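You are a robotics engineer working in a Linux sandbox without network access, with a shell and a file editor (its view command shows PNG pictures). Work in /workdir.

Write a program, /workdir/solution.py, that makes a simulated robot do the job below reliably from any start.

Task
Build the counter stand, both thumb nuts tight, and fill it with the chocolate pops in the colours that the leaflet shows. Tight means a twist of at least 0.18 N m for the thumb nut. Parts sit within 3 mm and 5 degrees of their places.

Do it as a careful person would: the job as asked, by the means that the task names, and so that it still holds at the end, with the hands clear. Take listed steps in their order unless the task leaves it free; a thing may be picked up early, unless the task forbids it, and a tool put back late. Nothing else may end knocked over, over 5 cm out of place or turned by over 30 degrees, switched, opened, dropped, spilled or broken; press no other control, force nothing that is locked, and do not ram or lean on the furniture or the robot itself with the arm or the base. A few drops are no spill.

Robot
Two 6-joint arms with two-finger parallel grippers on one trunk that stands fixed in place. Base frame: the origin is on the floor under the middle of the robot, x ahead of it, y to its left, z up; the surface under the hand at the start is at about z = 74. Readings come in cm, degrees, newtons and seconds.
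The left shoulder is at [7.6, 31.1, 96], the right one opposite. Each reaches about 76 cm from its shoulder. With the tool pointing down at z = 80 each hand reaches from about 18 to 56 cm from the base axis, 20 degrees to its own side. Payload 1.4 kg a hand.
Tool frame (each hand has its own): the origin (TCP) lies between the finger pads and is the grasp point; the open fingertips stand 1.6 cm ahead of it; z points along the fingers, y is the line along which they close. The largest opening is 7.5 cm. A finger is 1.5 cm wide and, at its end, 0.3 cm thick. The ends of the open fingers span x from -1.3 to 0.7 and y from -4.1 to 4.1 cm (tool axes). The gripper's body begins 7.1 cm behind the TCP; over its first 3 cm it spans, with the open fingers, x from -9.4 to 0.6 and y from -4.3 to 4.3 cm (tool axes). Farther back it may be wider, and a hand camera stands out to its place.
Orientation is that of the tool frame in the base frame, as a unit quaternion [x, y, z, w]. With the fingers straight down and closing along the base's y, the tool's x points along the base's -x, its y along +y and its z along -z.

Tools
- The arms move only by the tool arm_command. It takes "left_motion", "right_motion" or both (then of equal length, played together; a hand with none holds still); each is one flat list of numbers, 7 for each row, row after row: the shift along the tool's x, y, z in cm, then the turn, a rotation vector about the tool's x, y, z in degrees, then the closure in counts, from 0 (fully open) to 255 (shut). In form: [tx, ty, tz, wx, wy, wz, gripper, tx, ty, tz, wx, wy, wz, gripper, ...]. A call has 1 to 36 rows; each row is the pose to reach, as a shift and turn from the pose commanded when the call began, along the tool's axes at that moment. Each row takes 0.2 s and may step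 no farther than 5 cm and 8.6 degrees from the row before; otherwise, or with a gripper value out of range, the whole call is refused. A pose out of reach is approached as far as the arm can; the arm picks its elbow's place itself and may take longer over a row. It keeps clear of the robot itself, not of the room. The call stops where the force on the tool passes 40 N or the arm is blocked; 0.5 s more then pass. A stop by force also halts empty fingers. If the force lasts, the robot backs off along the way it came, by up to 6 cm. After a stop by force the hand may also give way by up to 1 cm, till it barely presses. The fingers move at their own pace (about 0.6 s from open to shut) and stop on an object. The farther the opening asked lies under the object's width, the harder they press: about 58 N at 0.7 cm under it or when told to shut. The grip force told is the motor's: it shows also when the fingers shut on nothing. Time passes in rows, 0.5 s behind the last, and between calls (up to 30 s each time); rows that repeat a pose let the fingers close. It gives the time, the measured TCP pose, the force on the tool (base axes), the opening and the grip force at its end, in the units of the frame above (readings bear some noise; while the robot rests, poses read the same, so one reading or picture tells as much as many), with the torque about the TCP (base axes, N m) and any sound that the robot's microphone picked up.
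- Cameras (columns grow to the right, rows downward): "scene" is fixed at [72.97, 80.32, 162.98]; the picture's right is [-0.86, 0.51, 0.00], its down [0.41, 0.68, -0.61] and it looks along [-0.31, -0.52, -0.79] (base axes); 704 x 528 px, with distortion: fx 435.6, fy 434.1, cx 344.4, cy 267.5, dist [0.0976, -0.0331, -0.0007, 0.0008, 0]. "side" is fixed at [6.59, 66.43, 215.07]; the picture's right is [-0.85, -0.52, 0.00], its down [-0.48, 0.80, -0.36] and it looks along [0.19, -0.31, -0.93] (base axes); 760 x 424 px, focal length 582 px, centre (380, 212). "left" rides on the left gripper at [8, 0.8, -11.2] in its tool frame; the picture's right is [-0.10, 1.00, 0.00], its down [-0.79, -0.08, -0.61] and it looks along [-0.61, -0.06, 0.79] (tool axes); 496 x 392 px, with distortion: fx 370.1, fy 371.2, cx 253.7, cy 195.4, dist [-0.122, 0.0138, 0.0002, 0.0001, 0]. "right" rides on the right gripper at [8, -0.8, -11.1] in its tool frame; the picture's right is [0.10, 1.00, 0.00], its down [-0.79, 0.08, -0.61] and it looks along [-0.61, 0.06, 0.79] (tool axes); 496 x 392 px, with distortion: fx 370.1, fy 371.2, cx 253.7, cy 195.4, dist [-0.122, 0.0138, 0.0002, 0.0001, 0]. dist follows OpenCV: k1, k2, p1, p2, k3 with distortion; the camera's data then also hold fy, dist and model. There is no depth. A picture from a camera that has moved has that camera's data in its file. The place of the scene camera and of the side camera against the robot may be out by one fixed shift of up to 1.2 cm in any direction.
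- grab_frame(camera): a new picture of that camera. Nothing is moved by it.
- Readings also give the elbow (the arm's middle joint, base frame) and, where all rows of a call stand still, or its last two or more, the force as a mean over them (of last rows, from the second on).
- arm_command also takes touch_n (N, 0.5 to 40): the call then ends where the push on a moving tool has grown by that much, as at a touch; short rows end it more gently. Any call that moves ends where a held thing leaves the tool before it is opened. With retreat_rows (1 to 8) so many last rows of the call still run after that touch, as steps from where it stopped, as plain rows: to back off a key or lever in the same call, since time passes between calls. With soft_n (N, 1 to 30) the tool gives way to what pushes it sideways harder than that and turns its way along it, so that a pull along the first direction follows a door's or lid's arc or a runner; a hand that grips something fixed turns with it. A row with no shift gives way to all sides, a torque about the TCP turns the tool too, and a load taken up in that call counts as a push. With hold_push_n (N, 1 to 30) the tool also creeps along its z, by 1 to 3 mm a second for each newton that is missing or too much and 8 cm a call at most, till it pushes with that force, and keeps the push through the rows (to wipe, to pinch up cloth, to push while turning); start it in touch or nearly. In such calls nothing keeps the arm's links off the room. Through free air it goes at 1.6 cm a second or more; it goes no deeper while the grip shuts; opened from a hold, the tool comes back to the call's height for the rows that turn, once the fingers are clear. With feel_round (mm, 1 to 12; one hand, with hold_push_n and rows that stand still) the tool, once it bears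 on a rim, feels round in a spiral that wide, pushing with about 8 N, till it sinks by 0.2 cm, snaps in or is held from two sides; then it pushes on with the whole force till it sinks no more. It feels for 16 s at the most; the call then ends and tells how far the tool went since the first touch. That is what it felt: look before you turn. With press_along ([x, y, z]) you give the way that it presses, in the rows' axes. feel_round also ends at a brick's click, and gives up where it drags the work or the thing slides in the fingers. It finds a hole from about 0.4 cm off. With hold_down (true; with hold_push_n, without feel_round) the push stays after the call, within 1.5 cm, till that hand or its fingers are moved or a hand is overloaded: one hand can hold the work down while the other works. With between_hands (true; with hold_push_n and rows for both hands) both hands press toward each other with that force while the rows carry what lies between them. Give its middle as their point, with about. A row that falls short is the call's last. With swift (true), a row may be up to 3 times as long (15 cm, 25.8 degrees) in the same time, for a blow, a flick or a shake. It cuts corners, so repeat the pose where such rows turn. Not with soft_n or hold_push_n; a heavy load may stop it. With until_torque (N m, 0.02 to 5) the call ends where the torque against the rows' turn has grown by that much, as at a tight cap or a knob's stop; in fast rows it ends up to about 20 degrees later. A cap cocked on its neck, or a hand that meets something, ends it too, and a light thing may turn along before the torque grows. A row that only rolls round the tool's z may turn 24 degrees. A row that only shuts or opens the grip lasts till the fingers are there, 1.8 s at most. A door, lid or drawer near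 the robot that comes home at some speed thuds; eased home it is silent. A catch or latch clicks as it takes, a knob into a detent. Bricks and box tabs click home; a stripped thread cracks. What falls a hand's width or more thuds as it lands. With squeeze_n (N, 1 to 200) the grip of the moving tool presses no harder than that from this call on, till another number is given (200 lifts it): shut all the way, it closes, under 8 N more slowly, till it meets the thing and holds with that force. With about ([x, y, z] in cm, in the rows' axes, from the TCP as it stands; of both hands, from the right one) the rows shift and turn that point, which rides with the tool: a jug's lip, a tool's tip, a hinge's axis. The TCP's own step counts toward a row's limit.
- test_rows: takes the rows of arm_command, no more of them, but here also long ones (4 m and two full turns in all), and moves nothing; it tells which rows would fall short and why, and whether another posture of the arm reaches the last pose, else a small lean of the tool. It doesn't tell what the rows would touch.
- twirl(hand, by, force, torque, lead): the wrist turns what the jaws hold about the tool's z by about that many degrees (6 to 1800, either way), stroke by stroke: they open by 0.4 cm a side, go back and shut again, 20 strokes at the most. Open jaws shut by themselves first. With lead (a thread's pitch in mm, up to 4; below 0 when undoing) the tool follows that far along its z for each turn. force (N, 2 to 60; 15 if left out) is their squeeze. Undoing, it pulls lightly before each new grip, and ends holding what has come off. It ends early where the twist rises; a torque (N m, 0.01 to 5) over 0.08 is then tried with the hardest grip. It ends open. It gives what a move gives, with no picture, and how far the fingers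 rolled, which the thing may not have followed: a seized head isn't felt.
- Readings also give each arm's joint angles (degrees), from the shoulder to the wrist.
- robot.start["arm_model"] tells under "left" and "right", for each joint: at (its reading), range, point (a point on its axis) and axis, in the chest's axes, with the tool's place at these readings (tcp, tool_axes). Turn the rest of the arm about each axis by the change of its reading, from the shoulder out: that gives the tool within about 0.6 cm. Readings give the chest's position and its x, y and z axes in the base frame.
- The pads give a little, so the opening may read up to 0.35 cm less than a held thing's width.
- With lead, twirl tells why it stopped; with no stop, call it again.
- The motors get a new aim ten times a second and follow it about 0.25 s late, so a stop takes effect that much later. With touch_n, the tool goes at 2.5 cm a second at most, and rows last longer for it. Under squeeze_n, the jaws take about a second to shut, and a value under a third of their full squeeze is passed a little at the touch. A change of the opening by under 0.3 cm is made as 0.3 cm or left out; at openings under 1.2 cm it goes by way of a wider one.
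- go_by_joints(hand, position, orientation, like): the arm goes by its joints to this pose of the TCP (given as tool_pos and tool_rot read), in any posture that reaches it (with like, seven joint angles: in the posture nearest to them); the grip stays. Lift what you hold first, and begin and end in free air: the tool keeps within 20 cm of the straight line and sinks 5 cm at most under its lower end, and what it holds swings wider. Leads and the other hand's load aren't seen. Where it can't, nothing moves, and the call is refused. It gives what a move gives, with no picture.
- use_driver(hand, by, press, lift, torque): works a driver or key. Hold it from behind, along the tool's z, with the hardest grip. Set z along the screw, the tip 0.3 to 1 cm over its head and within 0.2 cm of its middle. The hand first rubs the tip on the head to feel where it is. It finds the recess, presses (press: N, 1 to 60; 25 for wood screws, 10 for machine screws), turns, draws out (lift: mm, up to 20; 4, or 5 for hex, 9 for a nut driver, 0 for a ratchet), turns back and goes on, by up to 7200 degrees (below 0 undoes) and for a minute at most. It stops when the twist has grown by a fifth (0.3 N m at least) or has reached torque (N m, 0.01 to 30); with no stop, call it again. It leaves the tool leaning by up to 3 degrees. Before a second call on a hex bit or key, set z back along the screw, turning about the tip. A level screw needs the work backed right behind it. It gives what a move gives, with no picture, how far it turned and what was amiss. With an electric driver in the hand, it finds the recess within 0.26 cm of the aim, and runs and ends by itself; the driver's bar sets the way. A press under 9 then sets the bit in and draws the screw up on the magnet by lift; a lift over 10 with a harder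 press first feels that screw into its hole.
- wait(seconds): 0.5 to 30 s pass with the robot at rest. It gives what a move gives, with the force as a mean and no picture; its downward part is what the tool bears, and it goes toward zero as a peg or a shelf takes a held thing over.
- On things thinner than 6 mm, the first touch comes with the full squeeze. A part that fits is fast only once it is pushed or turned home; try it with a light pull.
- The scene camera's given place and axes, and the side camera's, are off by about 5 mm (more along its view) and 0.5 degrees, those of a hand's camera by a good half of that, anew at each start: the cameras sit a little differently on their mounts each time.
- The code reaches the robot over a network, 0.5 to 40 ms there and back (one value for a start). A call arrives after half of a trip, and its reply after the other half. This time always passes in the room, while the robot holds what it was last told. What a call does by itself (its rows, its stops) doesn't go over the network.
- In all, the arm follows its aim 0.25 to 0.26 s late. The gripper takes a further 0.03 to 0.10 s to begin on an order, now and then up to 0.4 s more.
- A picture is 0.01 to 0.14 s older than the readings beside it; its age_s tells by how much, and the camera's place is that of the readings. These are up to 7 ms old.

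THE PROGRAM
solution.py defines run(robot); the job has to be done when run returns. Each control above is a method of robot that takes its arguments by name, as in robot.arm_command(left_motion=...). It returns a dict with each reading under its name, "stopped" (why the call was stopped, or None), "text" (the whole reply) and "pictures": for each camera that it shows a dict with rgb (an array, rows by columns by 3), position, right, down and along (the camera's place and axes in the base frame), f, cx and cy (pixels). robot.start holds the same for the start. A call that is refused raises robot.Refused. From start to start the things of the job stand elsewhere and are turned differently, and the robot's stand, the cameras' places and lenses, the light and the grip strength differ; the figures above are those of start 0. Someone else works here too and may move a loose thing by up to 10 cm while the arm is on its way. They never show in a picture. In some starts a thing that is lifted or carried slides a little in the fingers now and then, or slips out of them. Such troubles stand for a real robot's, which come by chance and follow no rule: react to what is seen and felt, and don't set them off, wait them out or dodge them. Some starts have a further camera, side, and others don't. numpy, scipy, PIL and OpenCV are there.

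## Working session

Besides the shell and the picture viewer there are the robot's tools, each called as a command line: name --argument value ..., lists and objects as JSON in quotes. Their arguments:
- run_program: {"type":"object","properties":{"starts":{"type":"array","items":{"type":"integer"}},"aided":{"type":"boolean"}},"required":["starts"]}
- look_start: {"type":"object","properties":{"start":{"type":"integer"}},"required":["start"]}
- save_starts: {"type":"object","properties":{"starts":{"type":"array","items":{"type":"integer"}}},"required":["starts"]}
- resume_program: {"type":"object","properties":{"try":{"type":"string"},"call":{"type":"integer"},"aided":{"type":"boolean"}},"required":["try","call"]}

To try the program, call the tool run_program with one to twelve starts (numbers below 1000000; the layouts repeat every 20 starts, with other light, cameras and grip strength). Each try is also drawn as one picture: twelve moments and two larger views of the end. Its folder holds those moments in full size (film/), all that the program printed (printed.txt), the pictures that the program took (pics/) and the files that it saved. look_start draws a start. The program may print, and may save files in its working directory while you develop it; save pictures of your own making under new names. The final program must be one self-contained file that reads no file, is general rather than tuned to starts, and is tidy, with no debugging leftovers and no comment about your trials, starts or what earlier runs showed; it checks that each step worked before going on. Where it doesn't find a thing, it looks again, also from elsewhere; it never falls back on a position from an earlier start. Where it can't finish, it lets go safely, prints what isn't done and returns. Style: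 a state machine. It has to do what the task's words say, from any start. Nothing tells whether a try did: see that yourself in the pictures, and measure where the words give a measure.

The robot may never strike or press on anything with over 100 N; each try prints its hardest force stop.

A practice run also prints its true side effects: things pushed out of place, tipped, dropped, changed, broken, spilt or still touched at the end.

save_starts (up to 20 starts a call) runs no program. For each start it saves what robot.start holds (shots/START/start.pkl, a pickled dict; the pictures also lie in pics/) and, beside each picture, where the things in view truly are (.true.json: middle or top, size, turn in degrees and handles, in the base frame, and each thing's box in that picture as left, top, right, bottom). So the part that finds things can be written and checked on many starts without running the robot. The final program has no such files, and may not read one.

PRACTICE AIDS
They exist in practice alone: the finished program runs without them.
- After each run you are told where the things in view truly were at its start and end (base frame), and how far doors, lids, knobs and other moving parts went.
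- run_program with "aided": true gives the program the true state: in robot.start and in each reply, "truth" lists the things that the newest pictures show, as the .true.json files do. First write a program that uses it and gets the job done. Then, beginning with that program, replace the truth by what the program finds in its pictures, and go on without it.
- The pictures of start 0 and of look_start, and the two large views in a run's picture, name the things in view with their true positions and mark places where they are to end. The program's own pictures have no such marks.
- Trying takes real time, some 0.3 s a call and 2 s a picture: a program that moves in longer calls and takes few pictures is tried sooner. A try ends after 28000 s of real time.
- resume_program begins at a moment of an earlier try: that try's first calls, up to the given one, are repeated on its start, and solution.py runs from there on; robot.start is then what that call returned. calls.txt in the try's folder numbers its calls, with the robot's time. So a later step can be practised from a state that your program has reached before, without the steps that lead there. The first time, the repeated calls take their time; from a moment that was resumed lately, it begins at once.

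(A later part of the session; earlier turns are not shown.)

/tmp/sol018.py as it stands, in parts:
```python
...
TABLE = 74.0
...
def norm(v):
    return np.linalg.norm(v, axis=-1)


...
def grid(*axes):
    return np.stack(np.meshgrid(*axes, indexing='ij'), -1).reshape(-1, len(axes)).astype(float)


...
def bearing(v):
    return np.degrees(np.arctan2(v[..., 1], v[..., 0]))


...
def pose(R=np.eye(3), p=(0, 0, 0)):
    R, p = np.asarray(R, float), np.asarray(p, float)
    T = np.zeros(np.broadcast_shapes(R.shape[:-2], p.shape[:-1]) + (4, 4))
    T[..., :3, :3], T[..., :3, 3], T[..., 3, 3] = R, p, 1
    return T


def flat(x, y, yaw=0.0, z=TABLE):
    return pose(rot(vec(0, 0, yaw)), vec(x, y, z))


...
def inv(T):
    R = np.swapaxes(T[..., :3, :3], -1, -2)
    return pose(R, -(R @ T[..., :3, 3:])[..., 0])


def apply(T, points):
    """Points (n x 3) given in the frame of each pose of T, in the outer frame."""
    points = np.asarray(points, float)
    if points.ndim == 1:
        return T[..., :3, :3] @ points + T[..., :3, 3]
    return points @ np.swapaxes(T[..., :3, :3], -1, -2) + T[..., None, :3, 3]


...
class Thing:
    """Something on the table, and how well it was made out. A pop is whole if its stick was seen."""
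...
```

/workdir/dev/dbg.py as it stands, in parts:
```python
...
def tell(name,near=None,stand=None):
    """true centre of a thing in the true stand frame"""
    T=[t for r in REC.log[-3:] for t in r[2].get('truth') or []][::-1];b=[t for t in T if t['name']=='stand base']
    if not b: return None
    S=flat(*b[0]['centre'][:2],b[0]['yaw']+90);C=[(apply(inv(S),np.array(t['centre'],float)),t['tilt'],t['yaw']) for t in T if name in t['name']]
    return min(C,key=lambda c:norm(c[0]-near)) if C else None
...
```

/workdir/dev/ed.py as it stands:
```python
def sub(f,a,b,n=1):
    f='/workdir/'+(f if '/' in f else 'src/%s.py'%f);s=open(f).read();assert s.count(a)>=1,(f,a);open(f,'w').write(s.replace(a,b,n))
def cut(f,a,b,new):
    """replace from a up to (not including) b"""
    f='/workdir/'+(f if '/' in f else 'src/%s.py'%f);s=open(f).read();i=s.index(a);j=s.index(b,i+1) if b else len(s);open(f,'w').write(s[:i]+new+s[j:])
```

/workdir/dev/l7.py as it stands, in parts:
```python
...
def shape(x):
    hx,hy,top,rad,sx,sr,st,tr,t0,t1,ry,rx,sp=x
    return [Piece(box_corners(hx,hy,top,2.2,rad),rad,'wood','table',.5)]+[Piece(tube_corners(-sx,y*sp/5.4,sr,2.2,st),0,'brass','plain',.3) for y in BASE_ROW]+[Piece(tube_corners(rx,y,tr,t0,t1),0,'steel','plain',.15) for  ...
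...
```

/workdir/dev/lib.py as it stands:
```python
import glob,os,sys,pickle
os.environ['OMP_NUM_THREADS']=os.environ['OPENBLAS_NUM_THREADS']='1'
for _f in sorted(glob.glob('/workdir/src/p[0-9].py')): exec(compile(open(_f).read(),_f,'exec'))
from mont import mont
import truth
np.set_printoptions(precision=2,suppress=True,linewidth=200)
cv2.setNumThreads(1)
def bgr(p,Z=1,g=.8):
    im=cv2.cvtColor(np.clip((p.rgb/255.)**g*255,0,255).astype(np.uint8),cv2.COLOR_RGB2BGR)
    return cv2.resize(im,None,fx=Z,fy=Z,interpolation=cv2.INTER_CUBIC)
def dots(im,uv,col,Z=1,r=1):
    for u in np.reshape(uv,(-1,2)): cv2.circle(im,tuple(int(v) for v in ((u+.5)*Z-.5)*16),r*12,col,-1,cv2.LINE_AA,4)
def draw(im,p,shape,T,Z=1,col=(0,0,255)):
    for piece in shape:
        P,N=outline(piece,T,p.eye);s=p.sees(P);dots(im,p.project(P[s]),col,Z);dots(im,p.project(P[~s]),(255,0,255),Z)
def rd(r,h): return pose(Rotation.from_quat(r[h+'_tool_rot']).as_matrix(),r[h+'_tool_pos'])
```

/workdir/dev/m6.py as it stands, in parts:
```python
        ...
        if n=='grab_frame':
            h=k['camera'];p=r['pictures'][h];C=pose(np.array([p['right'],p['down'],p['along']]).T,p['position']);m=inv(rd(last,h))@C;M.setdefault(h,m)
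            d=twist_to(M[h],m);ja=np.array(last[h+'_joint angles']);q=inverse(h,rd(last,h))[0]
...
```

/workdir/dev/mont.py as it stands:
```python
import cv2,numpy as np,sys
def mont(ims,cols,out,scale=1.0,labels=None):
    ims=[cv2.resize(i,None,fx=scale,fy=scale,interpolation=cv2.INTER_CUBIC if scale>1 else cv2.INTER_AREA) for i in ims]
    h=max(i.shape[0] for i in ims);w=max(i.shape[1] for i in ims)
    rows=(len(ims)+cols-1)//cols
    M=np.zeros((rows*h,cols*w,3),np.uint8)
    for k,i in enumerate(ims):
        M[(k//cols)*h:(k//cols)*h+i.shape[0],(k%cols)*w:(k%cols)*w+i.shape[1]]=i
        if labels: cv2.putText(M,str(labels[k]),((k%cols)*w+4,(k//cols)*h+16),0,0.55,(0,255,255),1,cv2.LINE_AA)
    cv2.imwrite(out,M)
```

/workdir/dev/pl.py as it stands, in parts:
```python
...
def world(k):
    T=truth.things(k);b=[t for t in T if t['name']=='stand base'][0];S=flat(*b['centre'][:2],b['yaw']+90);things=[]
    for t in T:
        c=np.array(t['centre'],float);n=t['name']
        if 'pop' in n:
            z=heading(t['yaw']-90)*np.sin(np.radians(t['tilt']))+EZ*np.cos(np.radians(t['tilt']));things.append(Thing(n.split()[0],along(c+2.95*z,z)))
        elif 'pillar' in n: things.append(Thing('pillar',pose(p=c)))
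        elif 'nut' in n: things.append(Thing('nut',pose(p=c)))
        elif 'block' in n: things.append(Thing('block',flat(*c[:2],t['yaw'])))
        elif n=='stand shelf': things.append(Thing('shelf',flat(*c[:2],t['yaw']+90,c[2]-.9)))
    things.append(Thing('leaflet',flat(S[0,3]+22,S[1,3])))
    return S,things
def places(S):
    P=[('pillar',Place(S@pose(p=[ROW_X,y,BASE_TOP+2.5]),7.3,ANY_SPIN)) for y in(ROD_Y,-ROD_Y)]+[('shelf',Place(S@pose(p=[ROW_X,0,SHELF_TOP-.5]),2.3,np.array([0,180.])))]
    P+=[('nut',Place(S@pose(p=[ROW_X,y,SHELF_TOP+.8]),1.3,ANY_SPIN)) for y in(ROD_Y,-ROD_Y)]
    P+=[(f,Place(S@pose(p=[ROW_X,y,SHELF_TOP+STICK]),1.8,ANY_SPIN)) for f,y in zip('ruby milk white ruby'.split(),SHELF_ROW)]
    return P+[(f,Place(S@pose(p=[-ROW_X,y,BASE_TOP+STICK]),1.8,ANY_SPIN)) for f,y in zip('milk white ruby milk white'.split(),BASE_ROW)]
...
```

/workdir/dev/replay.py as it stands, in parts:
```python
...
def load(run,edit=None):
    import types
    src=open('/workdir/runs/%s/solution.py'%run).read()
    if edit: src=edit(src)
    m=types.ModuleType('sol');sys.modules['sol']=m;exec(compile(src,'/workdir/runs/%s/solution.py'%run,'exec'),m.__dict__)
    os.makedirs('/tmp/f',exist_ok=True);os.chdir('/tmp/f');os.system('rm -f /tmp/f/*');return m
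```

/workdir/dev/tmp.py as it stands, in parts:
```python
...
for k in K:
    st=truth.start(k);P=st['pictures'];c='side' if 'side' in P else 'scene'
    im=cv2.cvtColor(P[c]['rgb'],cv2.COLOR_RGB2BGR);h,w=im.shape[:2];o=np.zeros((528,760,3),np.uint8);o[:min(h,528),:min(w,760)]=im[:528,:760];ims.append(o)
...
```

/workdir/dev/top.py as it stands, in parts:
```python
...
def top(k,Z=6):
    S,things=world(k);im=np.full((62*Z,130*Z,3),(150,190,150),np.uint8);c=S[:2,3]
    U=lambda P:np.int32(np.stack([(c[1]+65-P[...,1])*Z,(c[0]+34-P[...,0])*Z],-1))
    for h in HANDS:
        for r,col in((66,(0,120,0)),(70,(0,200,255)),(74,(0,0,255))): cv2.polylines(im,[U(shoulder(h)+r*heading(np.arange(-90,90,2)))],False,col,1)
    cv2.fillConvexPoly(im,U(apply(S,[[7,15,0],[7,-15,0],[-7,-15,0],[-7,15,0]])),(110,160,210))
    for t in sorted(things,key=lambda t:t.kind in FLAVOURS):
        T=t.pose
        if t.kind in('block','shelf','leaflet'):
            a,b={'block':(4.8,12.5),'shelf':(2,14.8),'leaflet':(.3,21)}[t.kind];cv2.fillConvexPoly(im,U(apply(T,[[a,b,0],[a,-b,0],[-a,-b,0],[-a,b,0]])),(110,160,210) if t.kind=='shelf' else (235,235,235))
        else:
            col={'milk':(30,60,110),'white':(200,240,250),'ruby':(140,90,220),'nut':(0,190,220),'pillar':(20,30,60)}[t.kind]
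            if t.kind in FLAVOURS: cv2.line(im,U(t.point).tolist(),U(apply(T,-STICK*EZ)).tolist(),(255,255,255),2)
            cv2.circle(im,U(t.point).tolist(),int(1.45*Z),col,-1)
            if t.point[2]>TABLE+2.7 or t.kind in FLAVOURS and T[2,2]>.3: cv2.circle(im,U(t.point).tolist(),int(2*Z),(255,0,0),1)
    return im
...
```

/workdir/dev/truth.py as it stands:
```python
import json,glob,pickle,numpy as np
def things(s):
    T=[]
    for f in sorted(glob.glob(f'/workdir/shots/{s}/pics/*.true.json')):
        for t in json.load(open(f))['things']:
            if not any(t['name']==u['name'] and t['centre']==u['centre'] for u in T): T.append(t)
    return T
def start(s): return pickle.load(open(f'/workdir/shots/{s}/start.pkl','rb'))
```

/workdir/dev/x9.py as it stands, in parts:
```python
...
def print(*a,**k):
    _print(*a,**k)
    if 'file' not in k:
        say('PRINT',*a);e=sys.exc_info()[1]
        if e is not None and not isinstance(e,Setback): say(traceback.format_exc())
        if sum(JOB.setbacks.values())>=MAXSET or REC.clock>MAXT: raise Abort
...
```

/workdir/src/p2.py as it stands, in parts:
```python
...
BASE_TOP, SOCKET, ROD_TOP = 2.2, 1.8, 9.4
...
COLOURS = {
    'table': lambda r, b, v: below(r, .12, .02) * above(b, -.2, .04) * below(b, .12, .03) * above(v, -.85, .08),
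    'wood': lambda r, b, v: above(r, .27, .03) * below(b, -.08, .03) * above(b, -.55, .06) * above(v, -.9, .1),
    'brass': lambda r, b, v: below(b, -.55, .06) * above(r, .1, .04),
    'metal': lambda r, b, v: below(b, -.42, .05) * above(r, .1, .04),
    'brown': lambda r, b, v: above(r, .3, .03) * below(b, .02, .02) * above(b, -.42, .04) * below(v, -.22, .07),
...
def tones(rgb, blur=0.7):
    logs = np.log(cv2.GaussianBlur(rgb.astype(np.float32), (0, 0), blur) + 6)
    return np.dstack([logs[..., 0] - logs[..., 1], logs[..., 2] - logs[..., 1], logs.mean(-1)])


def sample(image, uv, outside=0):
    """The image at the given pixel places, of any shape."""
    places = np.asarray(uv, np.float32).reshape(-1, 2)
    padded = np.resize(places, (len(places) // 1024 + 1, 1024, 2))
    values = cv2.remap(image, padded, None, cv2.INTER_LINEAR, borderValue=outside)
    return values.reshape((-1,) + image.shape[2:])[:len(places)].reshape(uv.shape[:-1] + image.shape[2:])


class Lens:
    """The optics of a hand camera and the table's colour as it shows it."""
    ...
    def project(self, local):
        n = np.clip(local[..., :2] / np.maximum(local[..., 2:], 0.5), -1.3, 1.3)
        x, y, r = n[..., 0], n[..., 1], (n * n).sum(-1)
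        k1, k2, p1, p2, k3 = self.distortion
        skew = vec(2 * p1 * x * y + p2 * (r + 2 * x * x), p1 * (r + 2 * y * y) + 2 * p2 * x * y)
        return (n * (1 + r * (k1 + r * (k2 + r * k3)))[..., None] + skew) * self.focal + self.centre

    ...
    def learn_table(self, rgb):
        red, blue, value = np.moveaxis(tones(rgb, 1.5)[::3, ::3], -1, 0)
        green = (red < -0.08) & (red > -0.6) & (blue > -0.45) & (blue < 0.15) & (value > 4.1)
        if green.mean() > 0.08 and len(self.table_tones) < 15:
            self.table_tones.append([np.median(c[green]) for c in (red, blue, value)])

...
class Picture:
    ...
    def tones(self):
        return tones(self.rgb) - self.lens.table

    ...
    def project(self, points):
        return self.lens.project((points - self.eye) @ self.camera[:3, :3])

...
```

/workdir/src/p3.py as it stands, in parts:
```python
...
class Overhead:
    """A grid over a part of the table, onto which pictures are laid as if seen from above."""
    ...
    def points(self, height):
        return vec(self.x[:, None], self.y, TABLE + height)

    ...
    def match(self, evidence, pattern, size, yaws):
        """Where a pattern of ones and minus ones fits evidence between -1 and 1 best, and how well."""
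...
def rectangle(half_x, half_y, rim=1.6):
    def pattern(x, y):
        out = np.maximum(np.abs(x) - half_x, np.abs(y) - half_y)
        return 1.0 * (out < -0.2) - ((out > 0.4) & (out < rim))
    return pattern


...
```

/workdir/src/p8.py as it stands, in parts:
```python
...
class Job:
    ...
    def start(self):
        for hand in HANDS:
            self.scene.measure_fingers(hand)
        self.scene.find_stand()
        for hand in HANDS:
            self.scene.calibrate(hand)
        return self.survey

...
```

View /workdir/v/a.png

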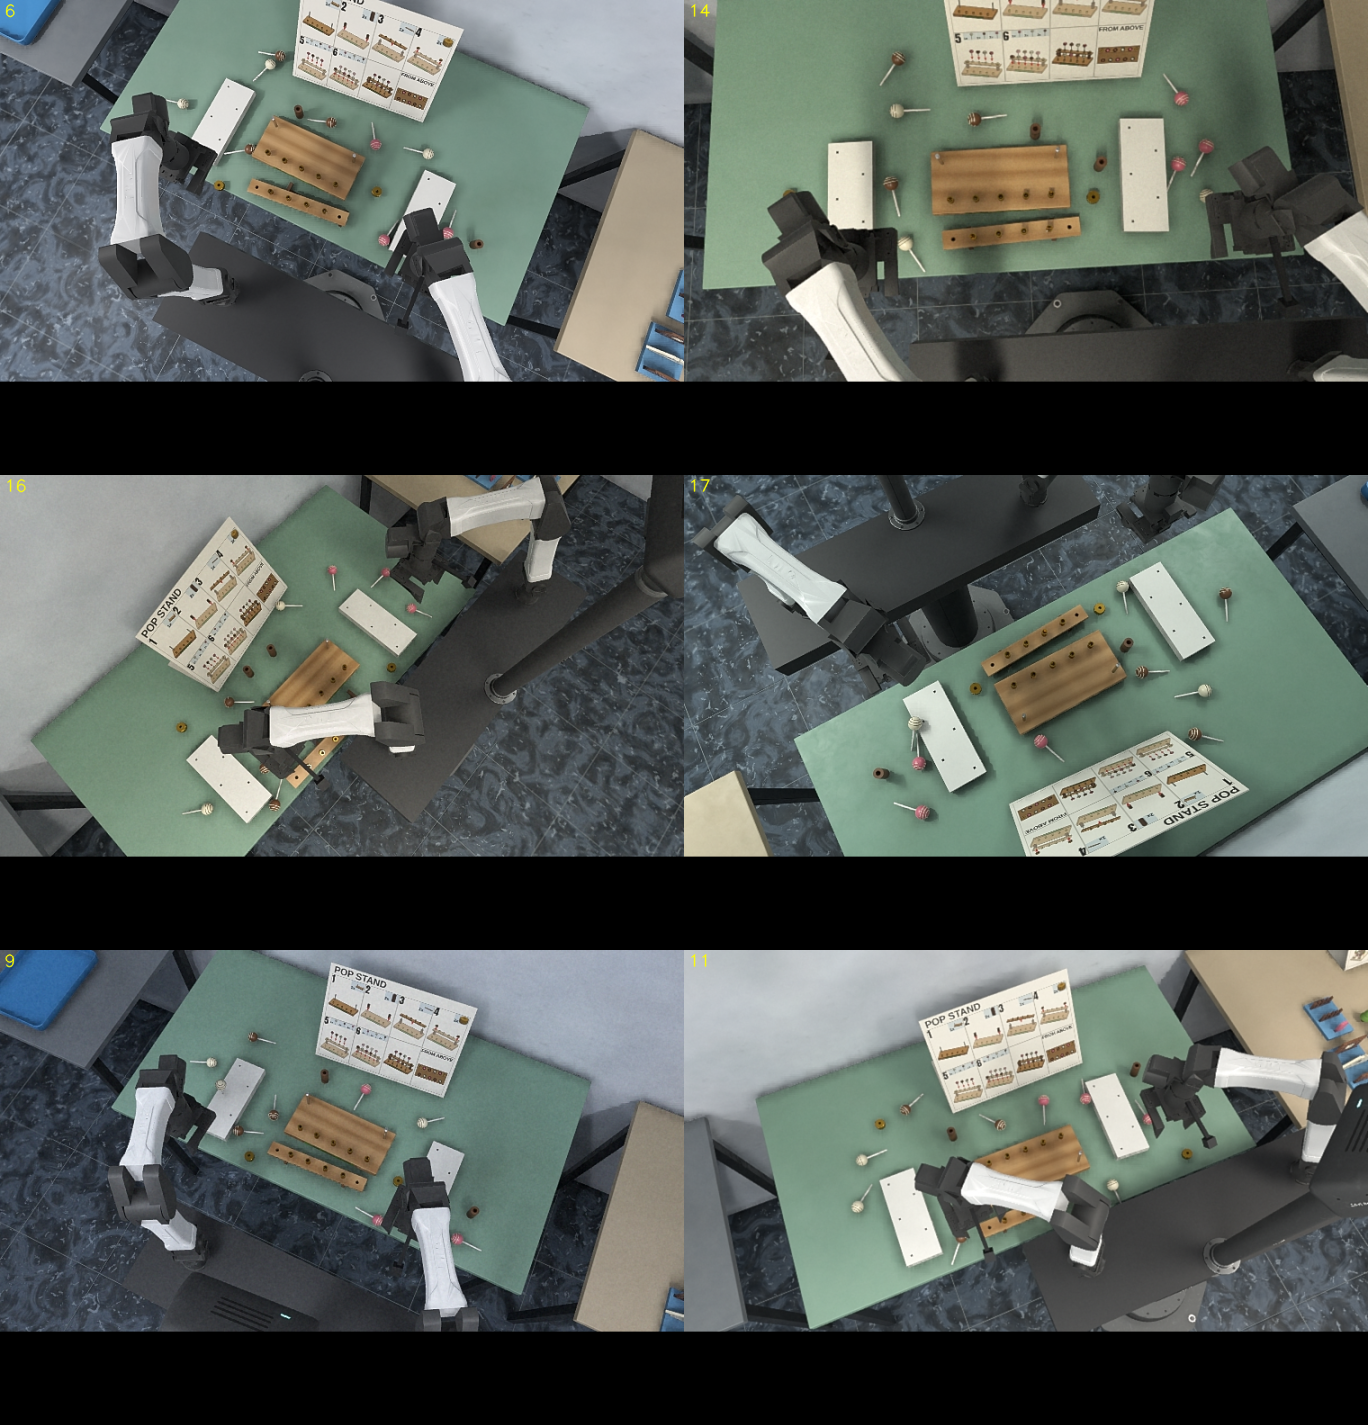

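```bash
cd /workdir/dev; cat > mkw.py <<'EOF'
from lib import *
def over(st,view,h,shift):
    out=[]
    for c in('scene','side'):
        if c not in st['pictures']: continue
        d=st['pictures'][c];L=Lens(d);L.learn_table(d['rgb']);C=pose(np.column_stack([d['right'],d['down'],d['along']]),d['position'])
        uv=L.project(apply(inv(C),view.points(h)+shift.get(c,0))).astype(np.float32);t=tones(d['rgb'],.5)
        loc=L.project(apply(inv(C),np.array(grid(np.arange(30,65,2),np.arange(-20,50,2),[TABLE]))));tt=sample(t,loc);g=(tt[:,0]<-.08)&(tt[:,2]>3.8)
        t=t-np.median(tt[g],0);r,b,v=np.moveaxis(t,-1,0);seen=sample(np.ones(t.shape[:2],np.float32),uv)
        f=lambda m:sample(m.astype(np.float32),uv)
        out.append((c,f((v>.15)&(r>.08)&(r<.33)&(b>-.15)),f(COLOURS['table'](r,b,v)),f(COLOURS['wood'](r,b,v))))
    return out
W={}
for k in range(20):
    st=truth.start(k);T=truth.things(k);b=[t for t in T if t['name']=='stand base'][0];S=flat(*b['centre'][:2],b['yaw']+90)
    view=Overhead(S[:2,3]-[26,64],S[:2,3]+[40,64],.4);shift={}
    for c,p,t,w in over(st,view,BASE_TOP,{}):
        s,B=view.match(w-t,rectangle(7,15,2.5),20,[bearing(S[:3,0])]);d=B[:3,3]-S[:3,3];shift[c]=d*(norm(d)<3)
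    O=over(st,view,2.6,shift);ev=sum(p-t for c,p,t,w in O)/len(O);blocks=[]
    for sg in(1,-1):
        e=np.where((sg*(view.y-S[1,3])>17)&(view.x[:,None]<S[0,3]+19),ev,-1);blocks.append(view.match(e,rectangle(4.8,12.5),16,np.arange(-15,16,1.5)))
    O=over(st,view,.2,shift);ev=sum(p-t for c,p,t,w in O if c=='side' or len(O)==1)
    def edge(x,y):
        page,flank=(x>.2)&(abs(y)<20.5),(abs(y)>22)&(abs(y)<26)&(x>-2.5)
        return 1.*(page&(x<1.4))-((x<-.5)&(x>-2)&(abs(y)<22)|flank&(x<.5))
    lf=view.match(np.where(view.x[:,None]>S[0,3]+14,ev,0),edge,30,np.arange(-20,20,1.5))
    W[k]=dict(blocks=[B for s,B in blocks],leaflet=lf[1]);tb=[t for t in T if 'block' in t['name']]
    d=lambda s,B:'%.2f(%.1f,%.1f,%.0f)'%(s,*(B[:2,3]-S[:2,3]),bearing(B[:3,0]))
    print(k,[c for c,*_ in O],[d(*x) for x in blocks],[(np.array(t['centre'][:2])-S[:2,3]).round(1).tolist() for t in tb],'leaflet',d(*lf),'yaw',b['yaw']+90)
pickle.dump(W,open('worlds.pkl','wb'))
EOF
python mkw.py
```

```text
0 ['scene', 'side'] ['0.30(-9.6,26.0,15)', '0.34(2.0,-44.4,-2)'] [[-5.6, -38.4]] leaflet 0.97(24.0,6.0,2) yaw 1.0
1 ['scene', 'side'] ['0.26(-10.4,31.2,-10)', '0.32(5.6,-29.2,-2)'] [[-2.4, 30.2]] leaflet 0.98(22.0,4.0,1) yaw 3.0
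2 ['scene', 'side'] ['0.34(5.6,29.2,10)', '0.30(3.6,-35.2,2)'] [[-4.3, -33.1]] leaflet 0.97(21.6,-8.0,12) yaw 0.0
3 ['scene', 'side'] ['0.28(6.4,37.2,14)', '0.33(-7.2,-34.4,-7)'] [[1.0, -33.2]] leaflet 0.96(26.0,8.8,4) yaw -1.0
4 ['scene', 'side'] ['0.30(-4.4,33.6,9)', '0.29(-22.4,-29.2,2)'] [] leaflet 0.98(22.4,7.6,-0) yaw 0.0
5 ['scene', 'side'] ['0.28(5.2,35.6,2)', '0.34(-10.8,-29.2,10)'] [[-2.5, -32.5]] leaflet 0.98(24.0,8.0,2) yaw 0.0
6 ['scene', 'side'] ['0.30(6.0,23.6,-2)', '0.28(5.2,-32.0,14)'] [[-1.5, -36.8]] leaflet 0.98(23.6,-4.8,4) yaw 0.0
7 ['scene', 'side'] ['0.31(-10.8,33.6,-9)', '0.30(-10.8,-28.0,9)'] [[-2.2, 34.8]] leaflet 0.98(25.2,0.8,-0) yaw 2.0
8 ['scene', 'side'] ['0.33(3.2,35.2,3)', '0.28(4.0,-27.6,2)'] [[-4.1, 28.1]] leaflet 0.98(22.8,-7.2,-4) yaw -7.0
9 ['scene', 'side'] ['0.30(4.4,38.4,2)', '0.30(4.0,-29.6,-2)'] [[-3.5, -30.7]] leaflet 0.98(23.2,-2.0,4) yaw -2.0
10 ['scene', 'side'] ['0.31(3.6,30.4,-2)', '0.29(4.0,-24.4,-2)'] [[-3.8, 34.9]] leaflet 0.98(22.4,1.6,-5) yaw 1.0
11 ['scene', 'side'] ['0.34(5.6,29.2,-7)', '0.31(-3.6,-26.8,2)'] [] leaflet 0.98(24.4,-5.6,1) yaw 180.0
12 ['scene', 'side'] ['0.30(-16.8,28.0,0)', '0.38(-15.2,-28.0,-15)'] [[-8.3, -32.4]] leaflet 0.87(16.8,8.8,-5) yaw 10.0
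13 ['scene', 'side'] ['0.38(-10.0,28.0,9)', '0.30(6.0,-38.4,6)'] [[-2.5, -32.5]] leaflet 0.98(24.8,-6.0,4) yaw 0.0
14 ['scene', 'side'] ['0.27(4.8,30.0,-9)', '0.32(-8.8,-35.6,-2)'] [[-0.7, -31.3]] leaflet 0.98(22.4,-12.0,-0) yaw 0.0
15 ['scene', 'side'] ['0.28(-10.0,30.0,9)', '0.32(6.4,-28.0,-9)'] [[-2.7, 35.9]] leaflet 0.98(25.6,-0.0,8) yaw 0.0
16 ['scene', 'side'] ['0.38(5.6,28.8,-9)', '0.30(6.4,-36.4,-2)'] [[-1.2, -30.0]] leaflet 0.93(25.6,0.4,14) yaw 1.0
17 ['scene', 'side'] ['0.37(-10.4,29.2,2)', '0.30(-10.4,-27.6,2)'] [[-2.2, -31.0]] leaflet 0.96(21.2,-3.6,-5) yaw -1.0
18 ['scene', 'side'] ['0.29(4.4,25.6,-15)', '0.29(-12.0,-29.2,2)'] [[-2.3, -34.0]] leaflet 0.98(25.6,-0.4,2) yaw 1.0
19 ['scene', 'side'] ['0.30(14.4,29.2,0)', '0.23(-11.2,-29.6,10)'] [[-2.5, -32.5]] leaflet 0.98(25.2,-6.4,12) yaw 0.0
```

```bash
cd /workdir/dev; sed -i 's/np.arange(-15,16,1.5)/np.arange(75,106,1.5)/' mkw.py; python mkw.py | cut -d']' -f2-3 | cut -c1-90 | tr -d "'" | awk '{print NR-1, $0}'
python - <<'EOF'
from ed import *
sub('dev/pl.py',"        elif 'block' in n: things.append(Thing('block',flat(*c[:2],t['yaw'])))\n","")
sub('dev/pl.py',"    things.append(Thing('leaflet',flat(S[0,3]+22,S[1,3])))\n","""    W=pickle.load(open('worlds.pkl','rb'))[k];things.append(Thing('leaflet',W['leaflet']))
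    for B in W['blocks']:
        near=[t for t in T if 'block' in t['name'] and norm(t['centre'][:2]-B[:2,3])<3];things.append(Thing('block',flat(*near[0]['centre'][:2],near[0]['yaw']) if near else B))
    things+=[Thing('rest',flat(*t.pose[:2,3],bearing(t.pose[:3,0]))) for t in things if t.kind=='shelf']
""")
sub('dev/pl.py',"S=flat(*b['centre'][:2],b['yaw']+90)","S=flat(*b['centre'][:2],b['yaw']+90)")
sub('dev/pl.py',"SHELF_TOP+.8]),1.3","SHELF_TOP+1.5]),.5")
EOF
(python pl.py 0 1 2 3 4 5 6 7 8 9 > /tmp/p1.txt 2>&1 &  python pl.py 10 11 12 13 14 15 16 17 18 19 > /tmp/p2.txt 2>&1; wait); cat /tmp/p1.txt /tmp/p2.txt
```

```text
0  [0.78(-3.2,30.8,92), 0.71(-5.6,-38.4,87)] [[-5.6, -38.4
1  [0.65(-2.4,30.0,92), 0.79(-2.4,-35.2,90)] [[-2.4, 30.2
2  [0.75(-3.6,34.8,96), 0.61(-4.4,-32.8,90)] [[-4.3, -33.1
3  [0.59(-0.8,33.2,92), 0.40(0.8,-33.2,96)] [[1.0, -33.2
4  [0.78(2.8,37.2,76), 0.53(-2.4,-35.6,86)] [
5  [0.90(-2.4,32.8,88), 0.86(-2.4,-32.4,92)] [[-2.5, -32.5
6  [0.69(-1.2,28.8,88), 0.66(-1.6,-36.0,87)] [[-1.5, -36.8
7  [0.49(-2.8,35.2,90), 0.87(-2.4,-30.0,88)] [[-2.2, 34.8
8  [0.63(-4.4,28.4,94), 0.81(-4.0,-33.6,88)] [[-4.1, 28.1
9  [0.80(-3.2,34.0,90), 0.55(-4.0,-32.4,92)] [[-3.5, -30.7
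10  [0.50(-4.0,34.8,90), 0.83(-4.0,-30.0,92)] [[-3.8, 34.9
11  [0.72(-1.6,36.0,88), 0.74(4.4,-28.4,86)] [
12  [0.82(-8.4,32.8,90), 0.69(-8.4,-33.2,92)] [[-8.3, -32.4
13  [0.79(-2.8,32.8,90), 0.57(-2.4,-33.6,94)] [[-2.5, -32.5
14  [0.75(-2.8,32.4,92), 0.75(-0.8,-31.6,87)] [[-0.7, -31.3
15  [0.82(-3.2,35.6,82), 0.69(-2.4,-32.4,90)] [[-2.7, 35.9
16  [0.83(-1.2,35.2,92), 0.67(-1.2,-30.0,88)] [[-1.2, -30.0
17  [0.89(-2.4,34.0,90), 0.82(-2.4,-30.8,90)] [[-2.2, -31.0
18  [0.71(-2.0,30.4,90), 0.55(-2.8,-34.0,90)] [[-2.3, -34.0
19  [0.92(6.4,32.4,88), 0.51(-2.8,-32.8,88)] [[-2.5, -32.5
0 pL41 pL40 sL39 nL36 nL34 rR31 mL34 wL34 rR32 mL33 wL26 r--([45.1, -24.3, 75.4], 39.6) mL29 wL5 26s
1 pL40 pR39 sL34 nL36 nR34 rL33 mL34 wL32 rR31 mL36 wR9 rR26 mL33 (wL45) wL37 28s
2 ! (mL48) pL39 pR37 sL34 nL23 nL9 rL36 mL37 wL35 rL33 mL36 wL33 (rR43|) rL37 mL36 wL33 30s
3 pL40 pL39 sL40 nL36 nL32 rL36 mL36 wR30 rL36 mL31 wL24 rL33 (mL46) mL37 (wL44) wR36 40s
4 pL39 pR39 sL35 nL36 nR35 rL35 mL37 wR35 rR31 mL34 wL32 rR29 mL30 wL32 28s
5 pL40 pL40 sL39 nL36 nL12 rL34 mL35 wL11| rL34 mL35 (wL46) wL36 rR13 mL32 (wL46) wL37 40s
6 pL40 pL36 sL38 nL36 nL36 rL35 mL25 wL33 rL35 mL24 wL25 r--([35.7, -0.5, 75.4], 41.9) m--([72.9, 51.4, 75.4], 70.2) wR34 34s
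7 pL41 pL40 sL33 nL35 nR35 rL36 mL35 wR34 rR35 mL34 wL33 rR33 mL33 (wL46) wL37 33s
8 pL38 pL35 sL33 (nR44) nL35 n--([74.4, 54.2, 74.8], 72.6) rL30 mL34 wL33 rR33 mL12 wL21 rR32 (mL47) mL37 (wL45) wR36 51s
9 ! (rL41|) pL38 pR38 sL23* nL35 nL33 rL36 mL35 wL38 rL34 mL28 wL27 rR33 m--([73.1, 51.9, 75.4], 70.6) wR31 33s
10 ! (rL47) pL40 pR39 sL23* nL35 nR35 rL37 mL35 wL35 rL33 mL33 wL36 rR32 mL32 wL17 25s
11 pL40 pL39 sL40 nL36 nL9 rL36 mL34 wL32 rL13 mL34 wL22 r--([50.7, 9.3, 75.4], 49.3) m--([67.4, 59.4, 75.4], 68.1) (wL42) wL37 29s
12 pL40 pL39 sL37 nL36 nL35 rL24 mL34 wL35 rR30 (mL43) mL37 wL29 rR28 m--([49.2, 56.0, 75.4], 50.4) (wL44) wR35 31s
13 pL40 pL39 sL39 nL36 nR32 rL29 mL32 wL20| rR32 mL30 (wR44|) wL37 (rL45) rL36 mL19 (wL45) wL37 51s
14 ! (pL52) pL40 pL40 sL38 nL36 nL34 rL21| mL34 wL30 rR30 mL26 wR30 rR29 m--([78.5, 46.9, 75.4], 74.4) wL19 23s
15 pL40 pL39 sL35 nL35 nR34 rR31 mL38 wL38 rR23| mL35 wL36 (rR46) rR37 mL35 wR29 42s
16 pL41 pL41 sL39 nL36 nL33 rL34 mL32 wL35 rR32 mL28 wL34 rR16 mL4 (wL46) wL36 44s
17 ! (rL46) pL40 pR39 sL36 nL36 nL35 rL37 mL36 wR37 rR30 mL31 wL26 rR24 mL20 (wL45) wL37 40s
18 pL41 pR40 sL39 nL36 nL35 rL35 mL30 wR34 rR34 mL28 wL32 rR27 mL22 wL14 29s
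19 pL40 pL40 sL35 nL36 nR35 rL36 mL35 wL31 rR34 mL27 wR19| rR30 mL20 w--([64.0, 39.2, 75.4], 58.8) 36s
```

```bash
cd /workdir/dev; cat >> top.py <<'EOF'
EOF
cat > tmp.py <<'EOF'
from top import *
C=[(0,45.1,-24.3),(6,35.7,-.5),(6,72.9,51.4),(8,74.4,54.2),(9,73.1,51.9),(11,50.7,9.3),(11,67.4,59.4),(12,49.2,56),(14,78.5,46.9),(19,64,39.2)];ims=[]
for k,x,y in C:
    Z=9;im=cv2.copyMakeBorder(top(k,Z),200,200,200,200,0);c=world(k)[0][:2,3];u,v=int((c[1]+65-y)*Z)+200,int((c[0]+34-x)*Z)+200;ims.append(im[v-130:v+130,u-130:u+130].copy())
mont(ims,5,'/workdir/v/a.png',1,[str(c[0]) for c in C])
EOF
python tmp.py
```

```text
Traceback (most recent call last):
  File "/workdir/dev/tmp.py", line 4, in <module>
    Z=9;im=cv2.copyMakeBorder(top(k,Z),200,200,200,200,0);c=world(k)[0][:2,3];u,v=int((c[1]+65-y)*Z)+200,int((c[0]+34-x)*Z)+200;ims.append(im[v-130:v+130,u-130:u+130].copy())
                              ~~~^^^^^
  File "/workdir/dev/top.py", line 13, in top
    col={'milk':(30,60,110),'white':(200,240,250),'ruby':(140,90,220),'nut':(0,190,220),'pillar':(20,30,60)}[t.kind]
        ~~~~~~~~~~~~~~~~~~~~~~~~~~~~~~~~~~~~~~~~~~~~~~~~~~~~~~~~~~~~~~~~~~~~~~~~~~~~~~~~~~~~~~~~~~~~~~~~~~~~^^^^^^^^
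KeyError: 'rest'
```

View /workdir/v/a.png

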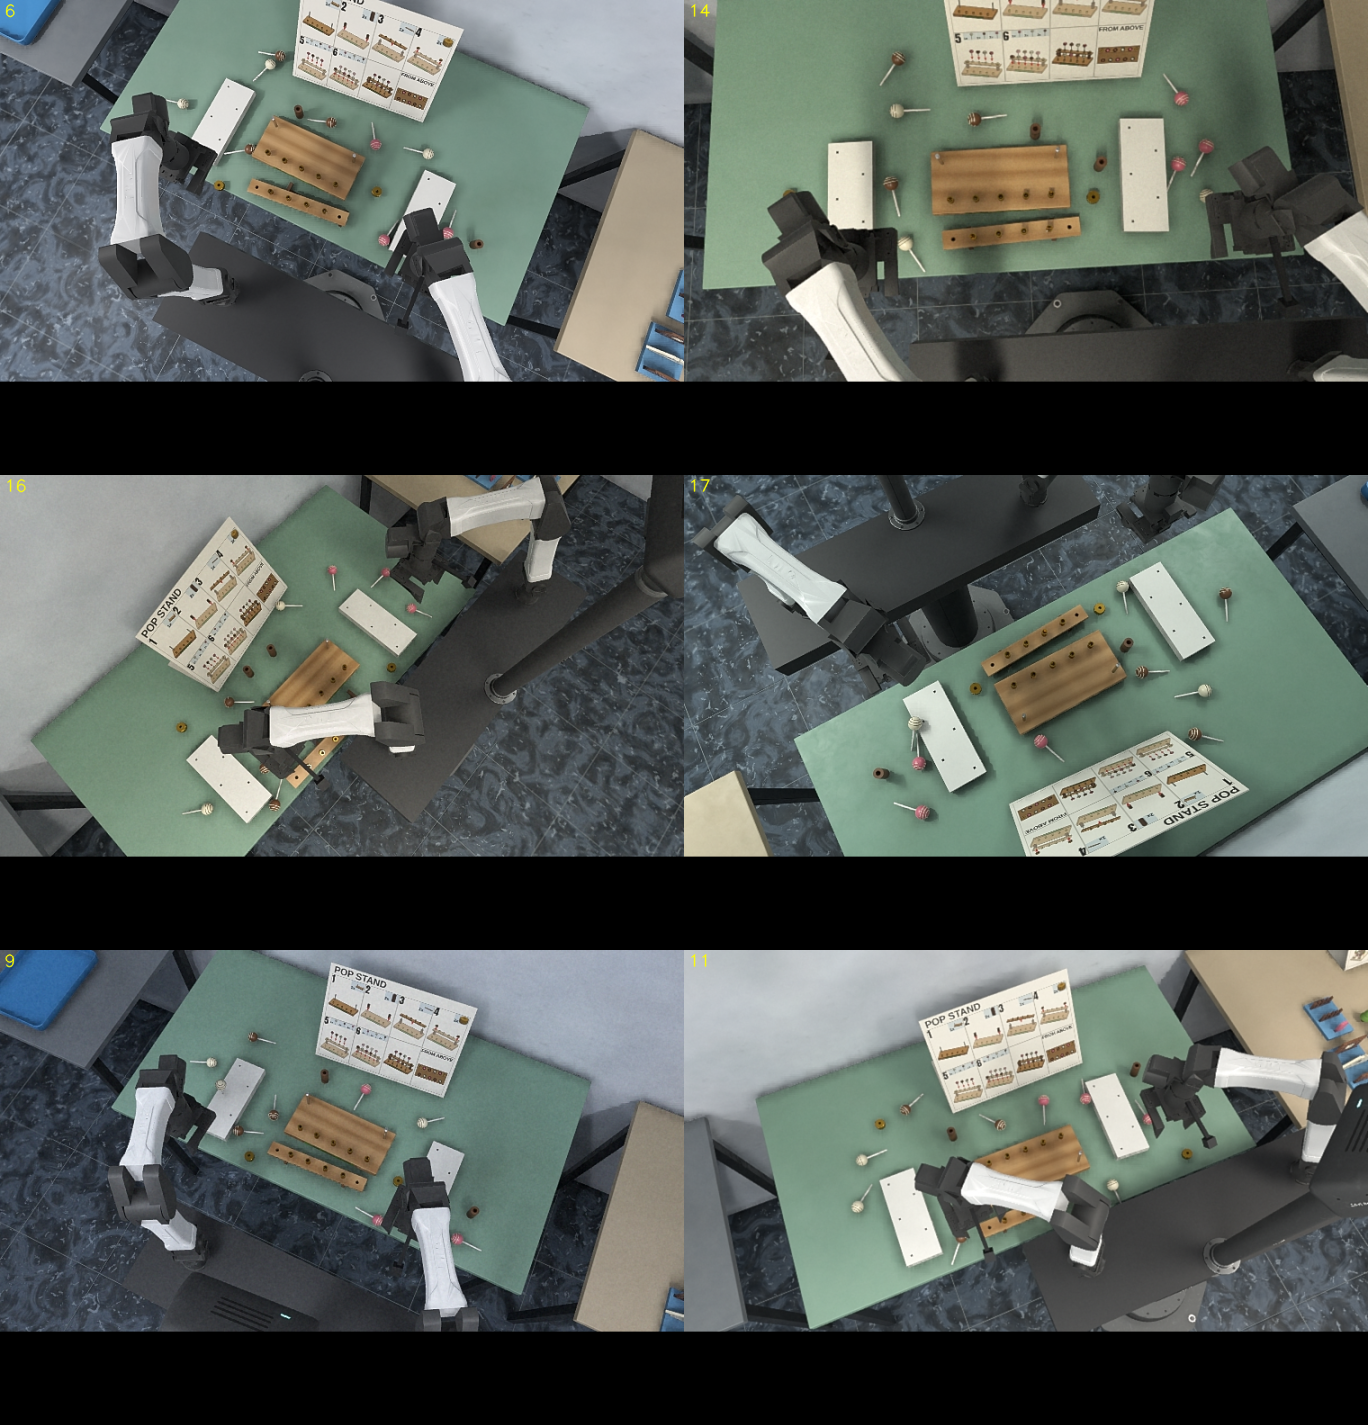

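```bash
cd /workdir/dev; sed -i "s/        if t.kind in('block','shelf','leaflet'):/        if t.kind=='rest': continue\n        if t.kind in('block','shelf','leaflet'):/" top.py; rm ../v/a.png; python tmp.py && echo ok
```

```text
ok
```

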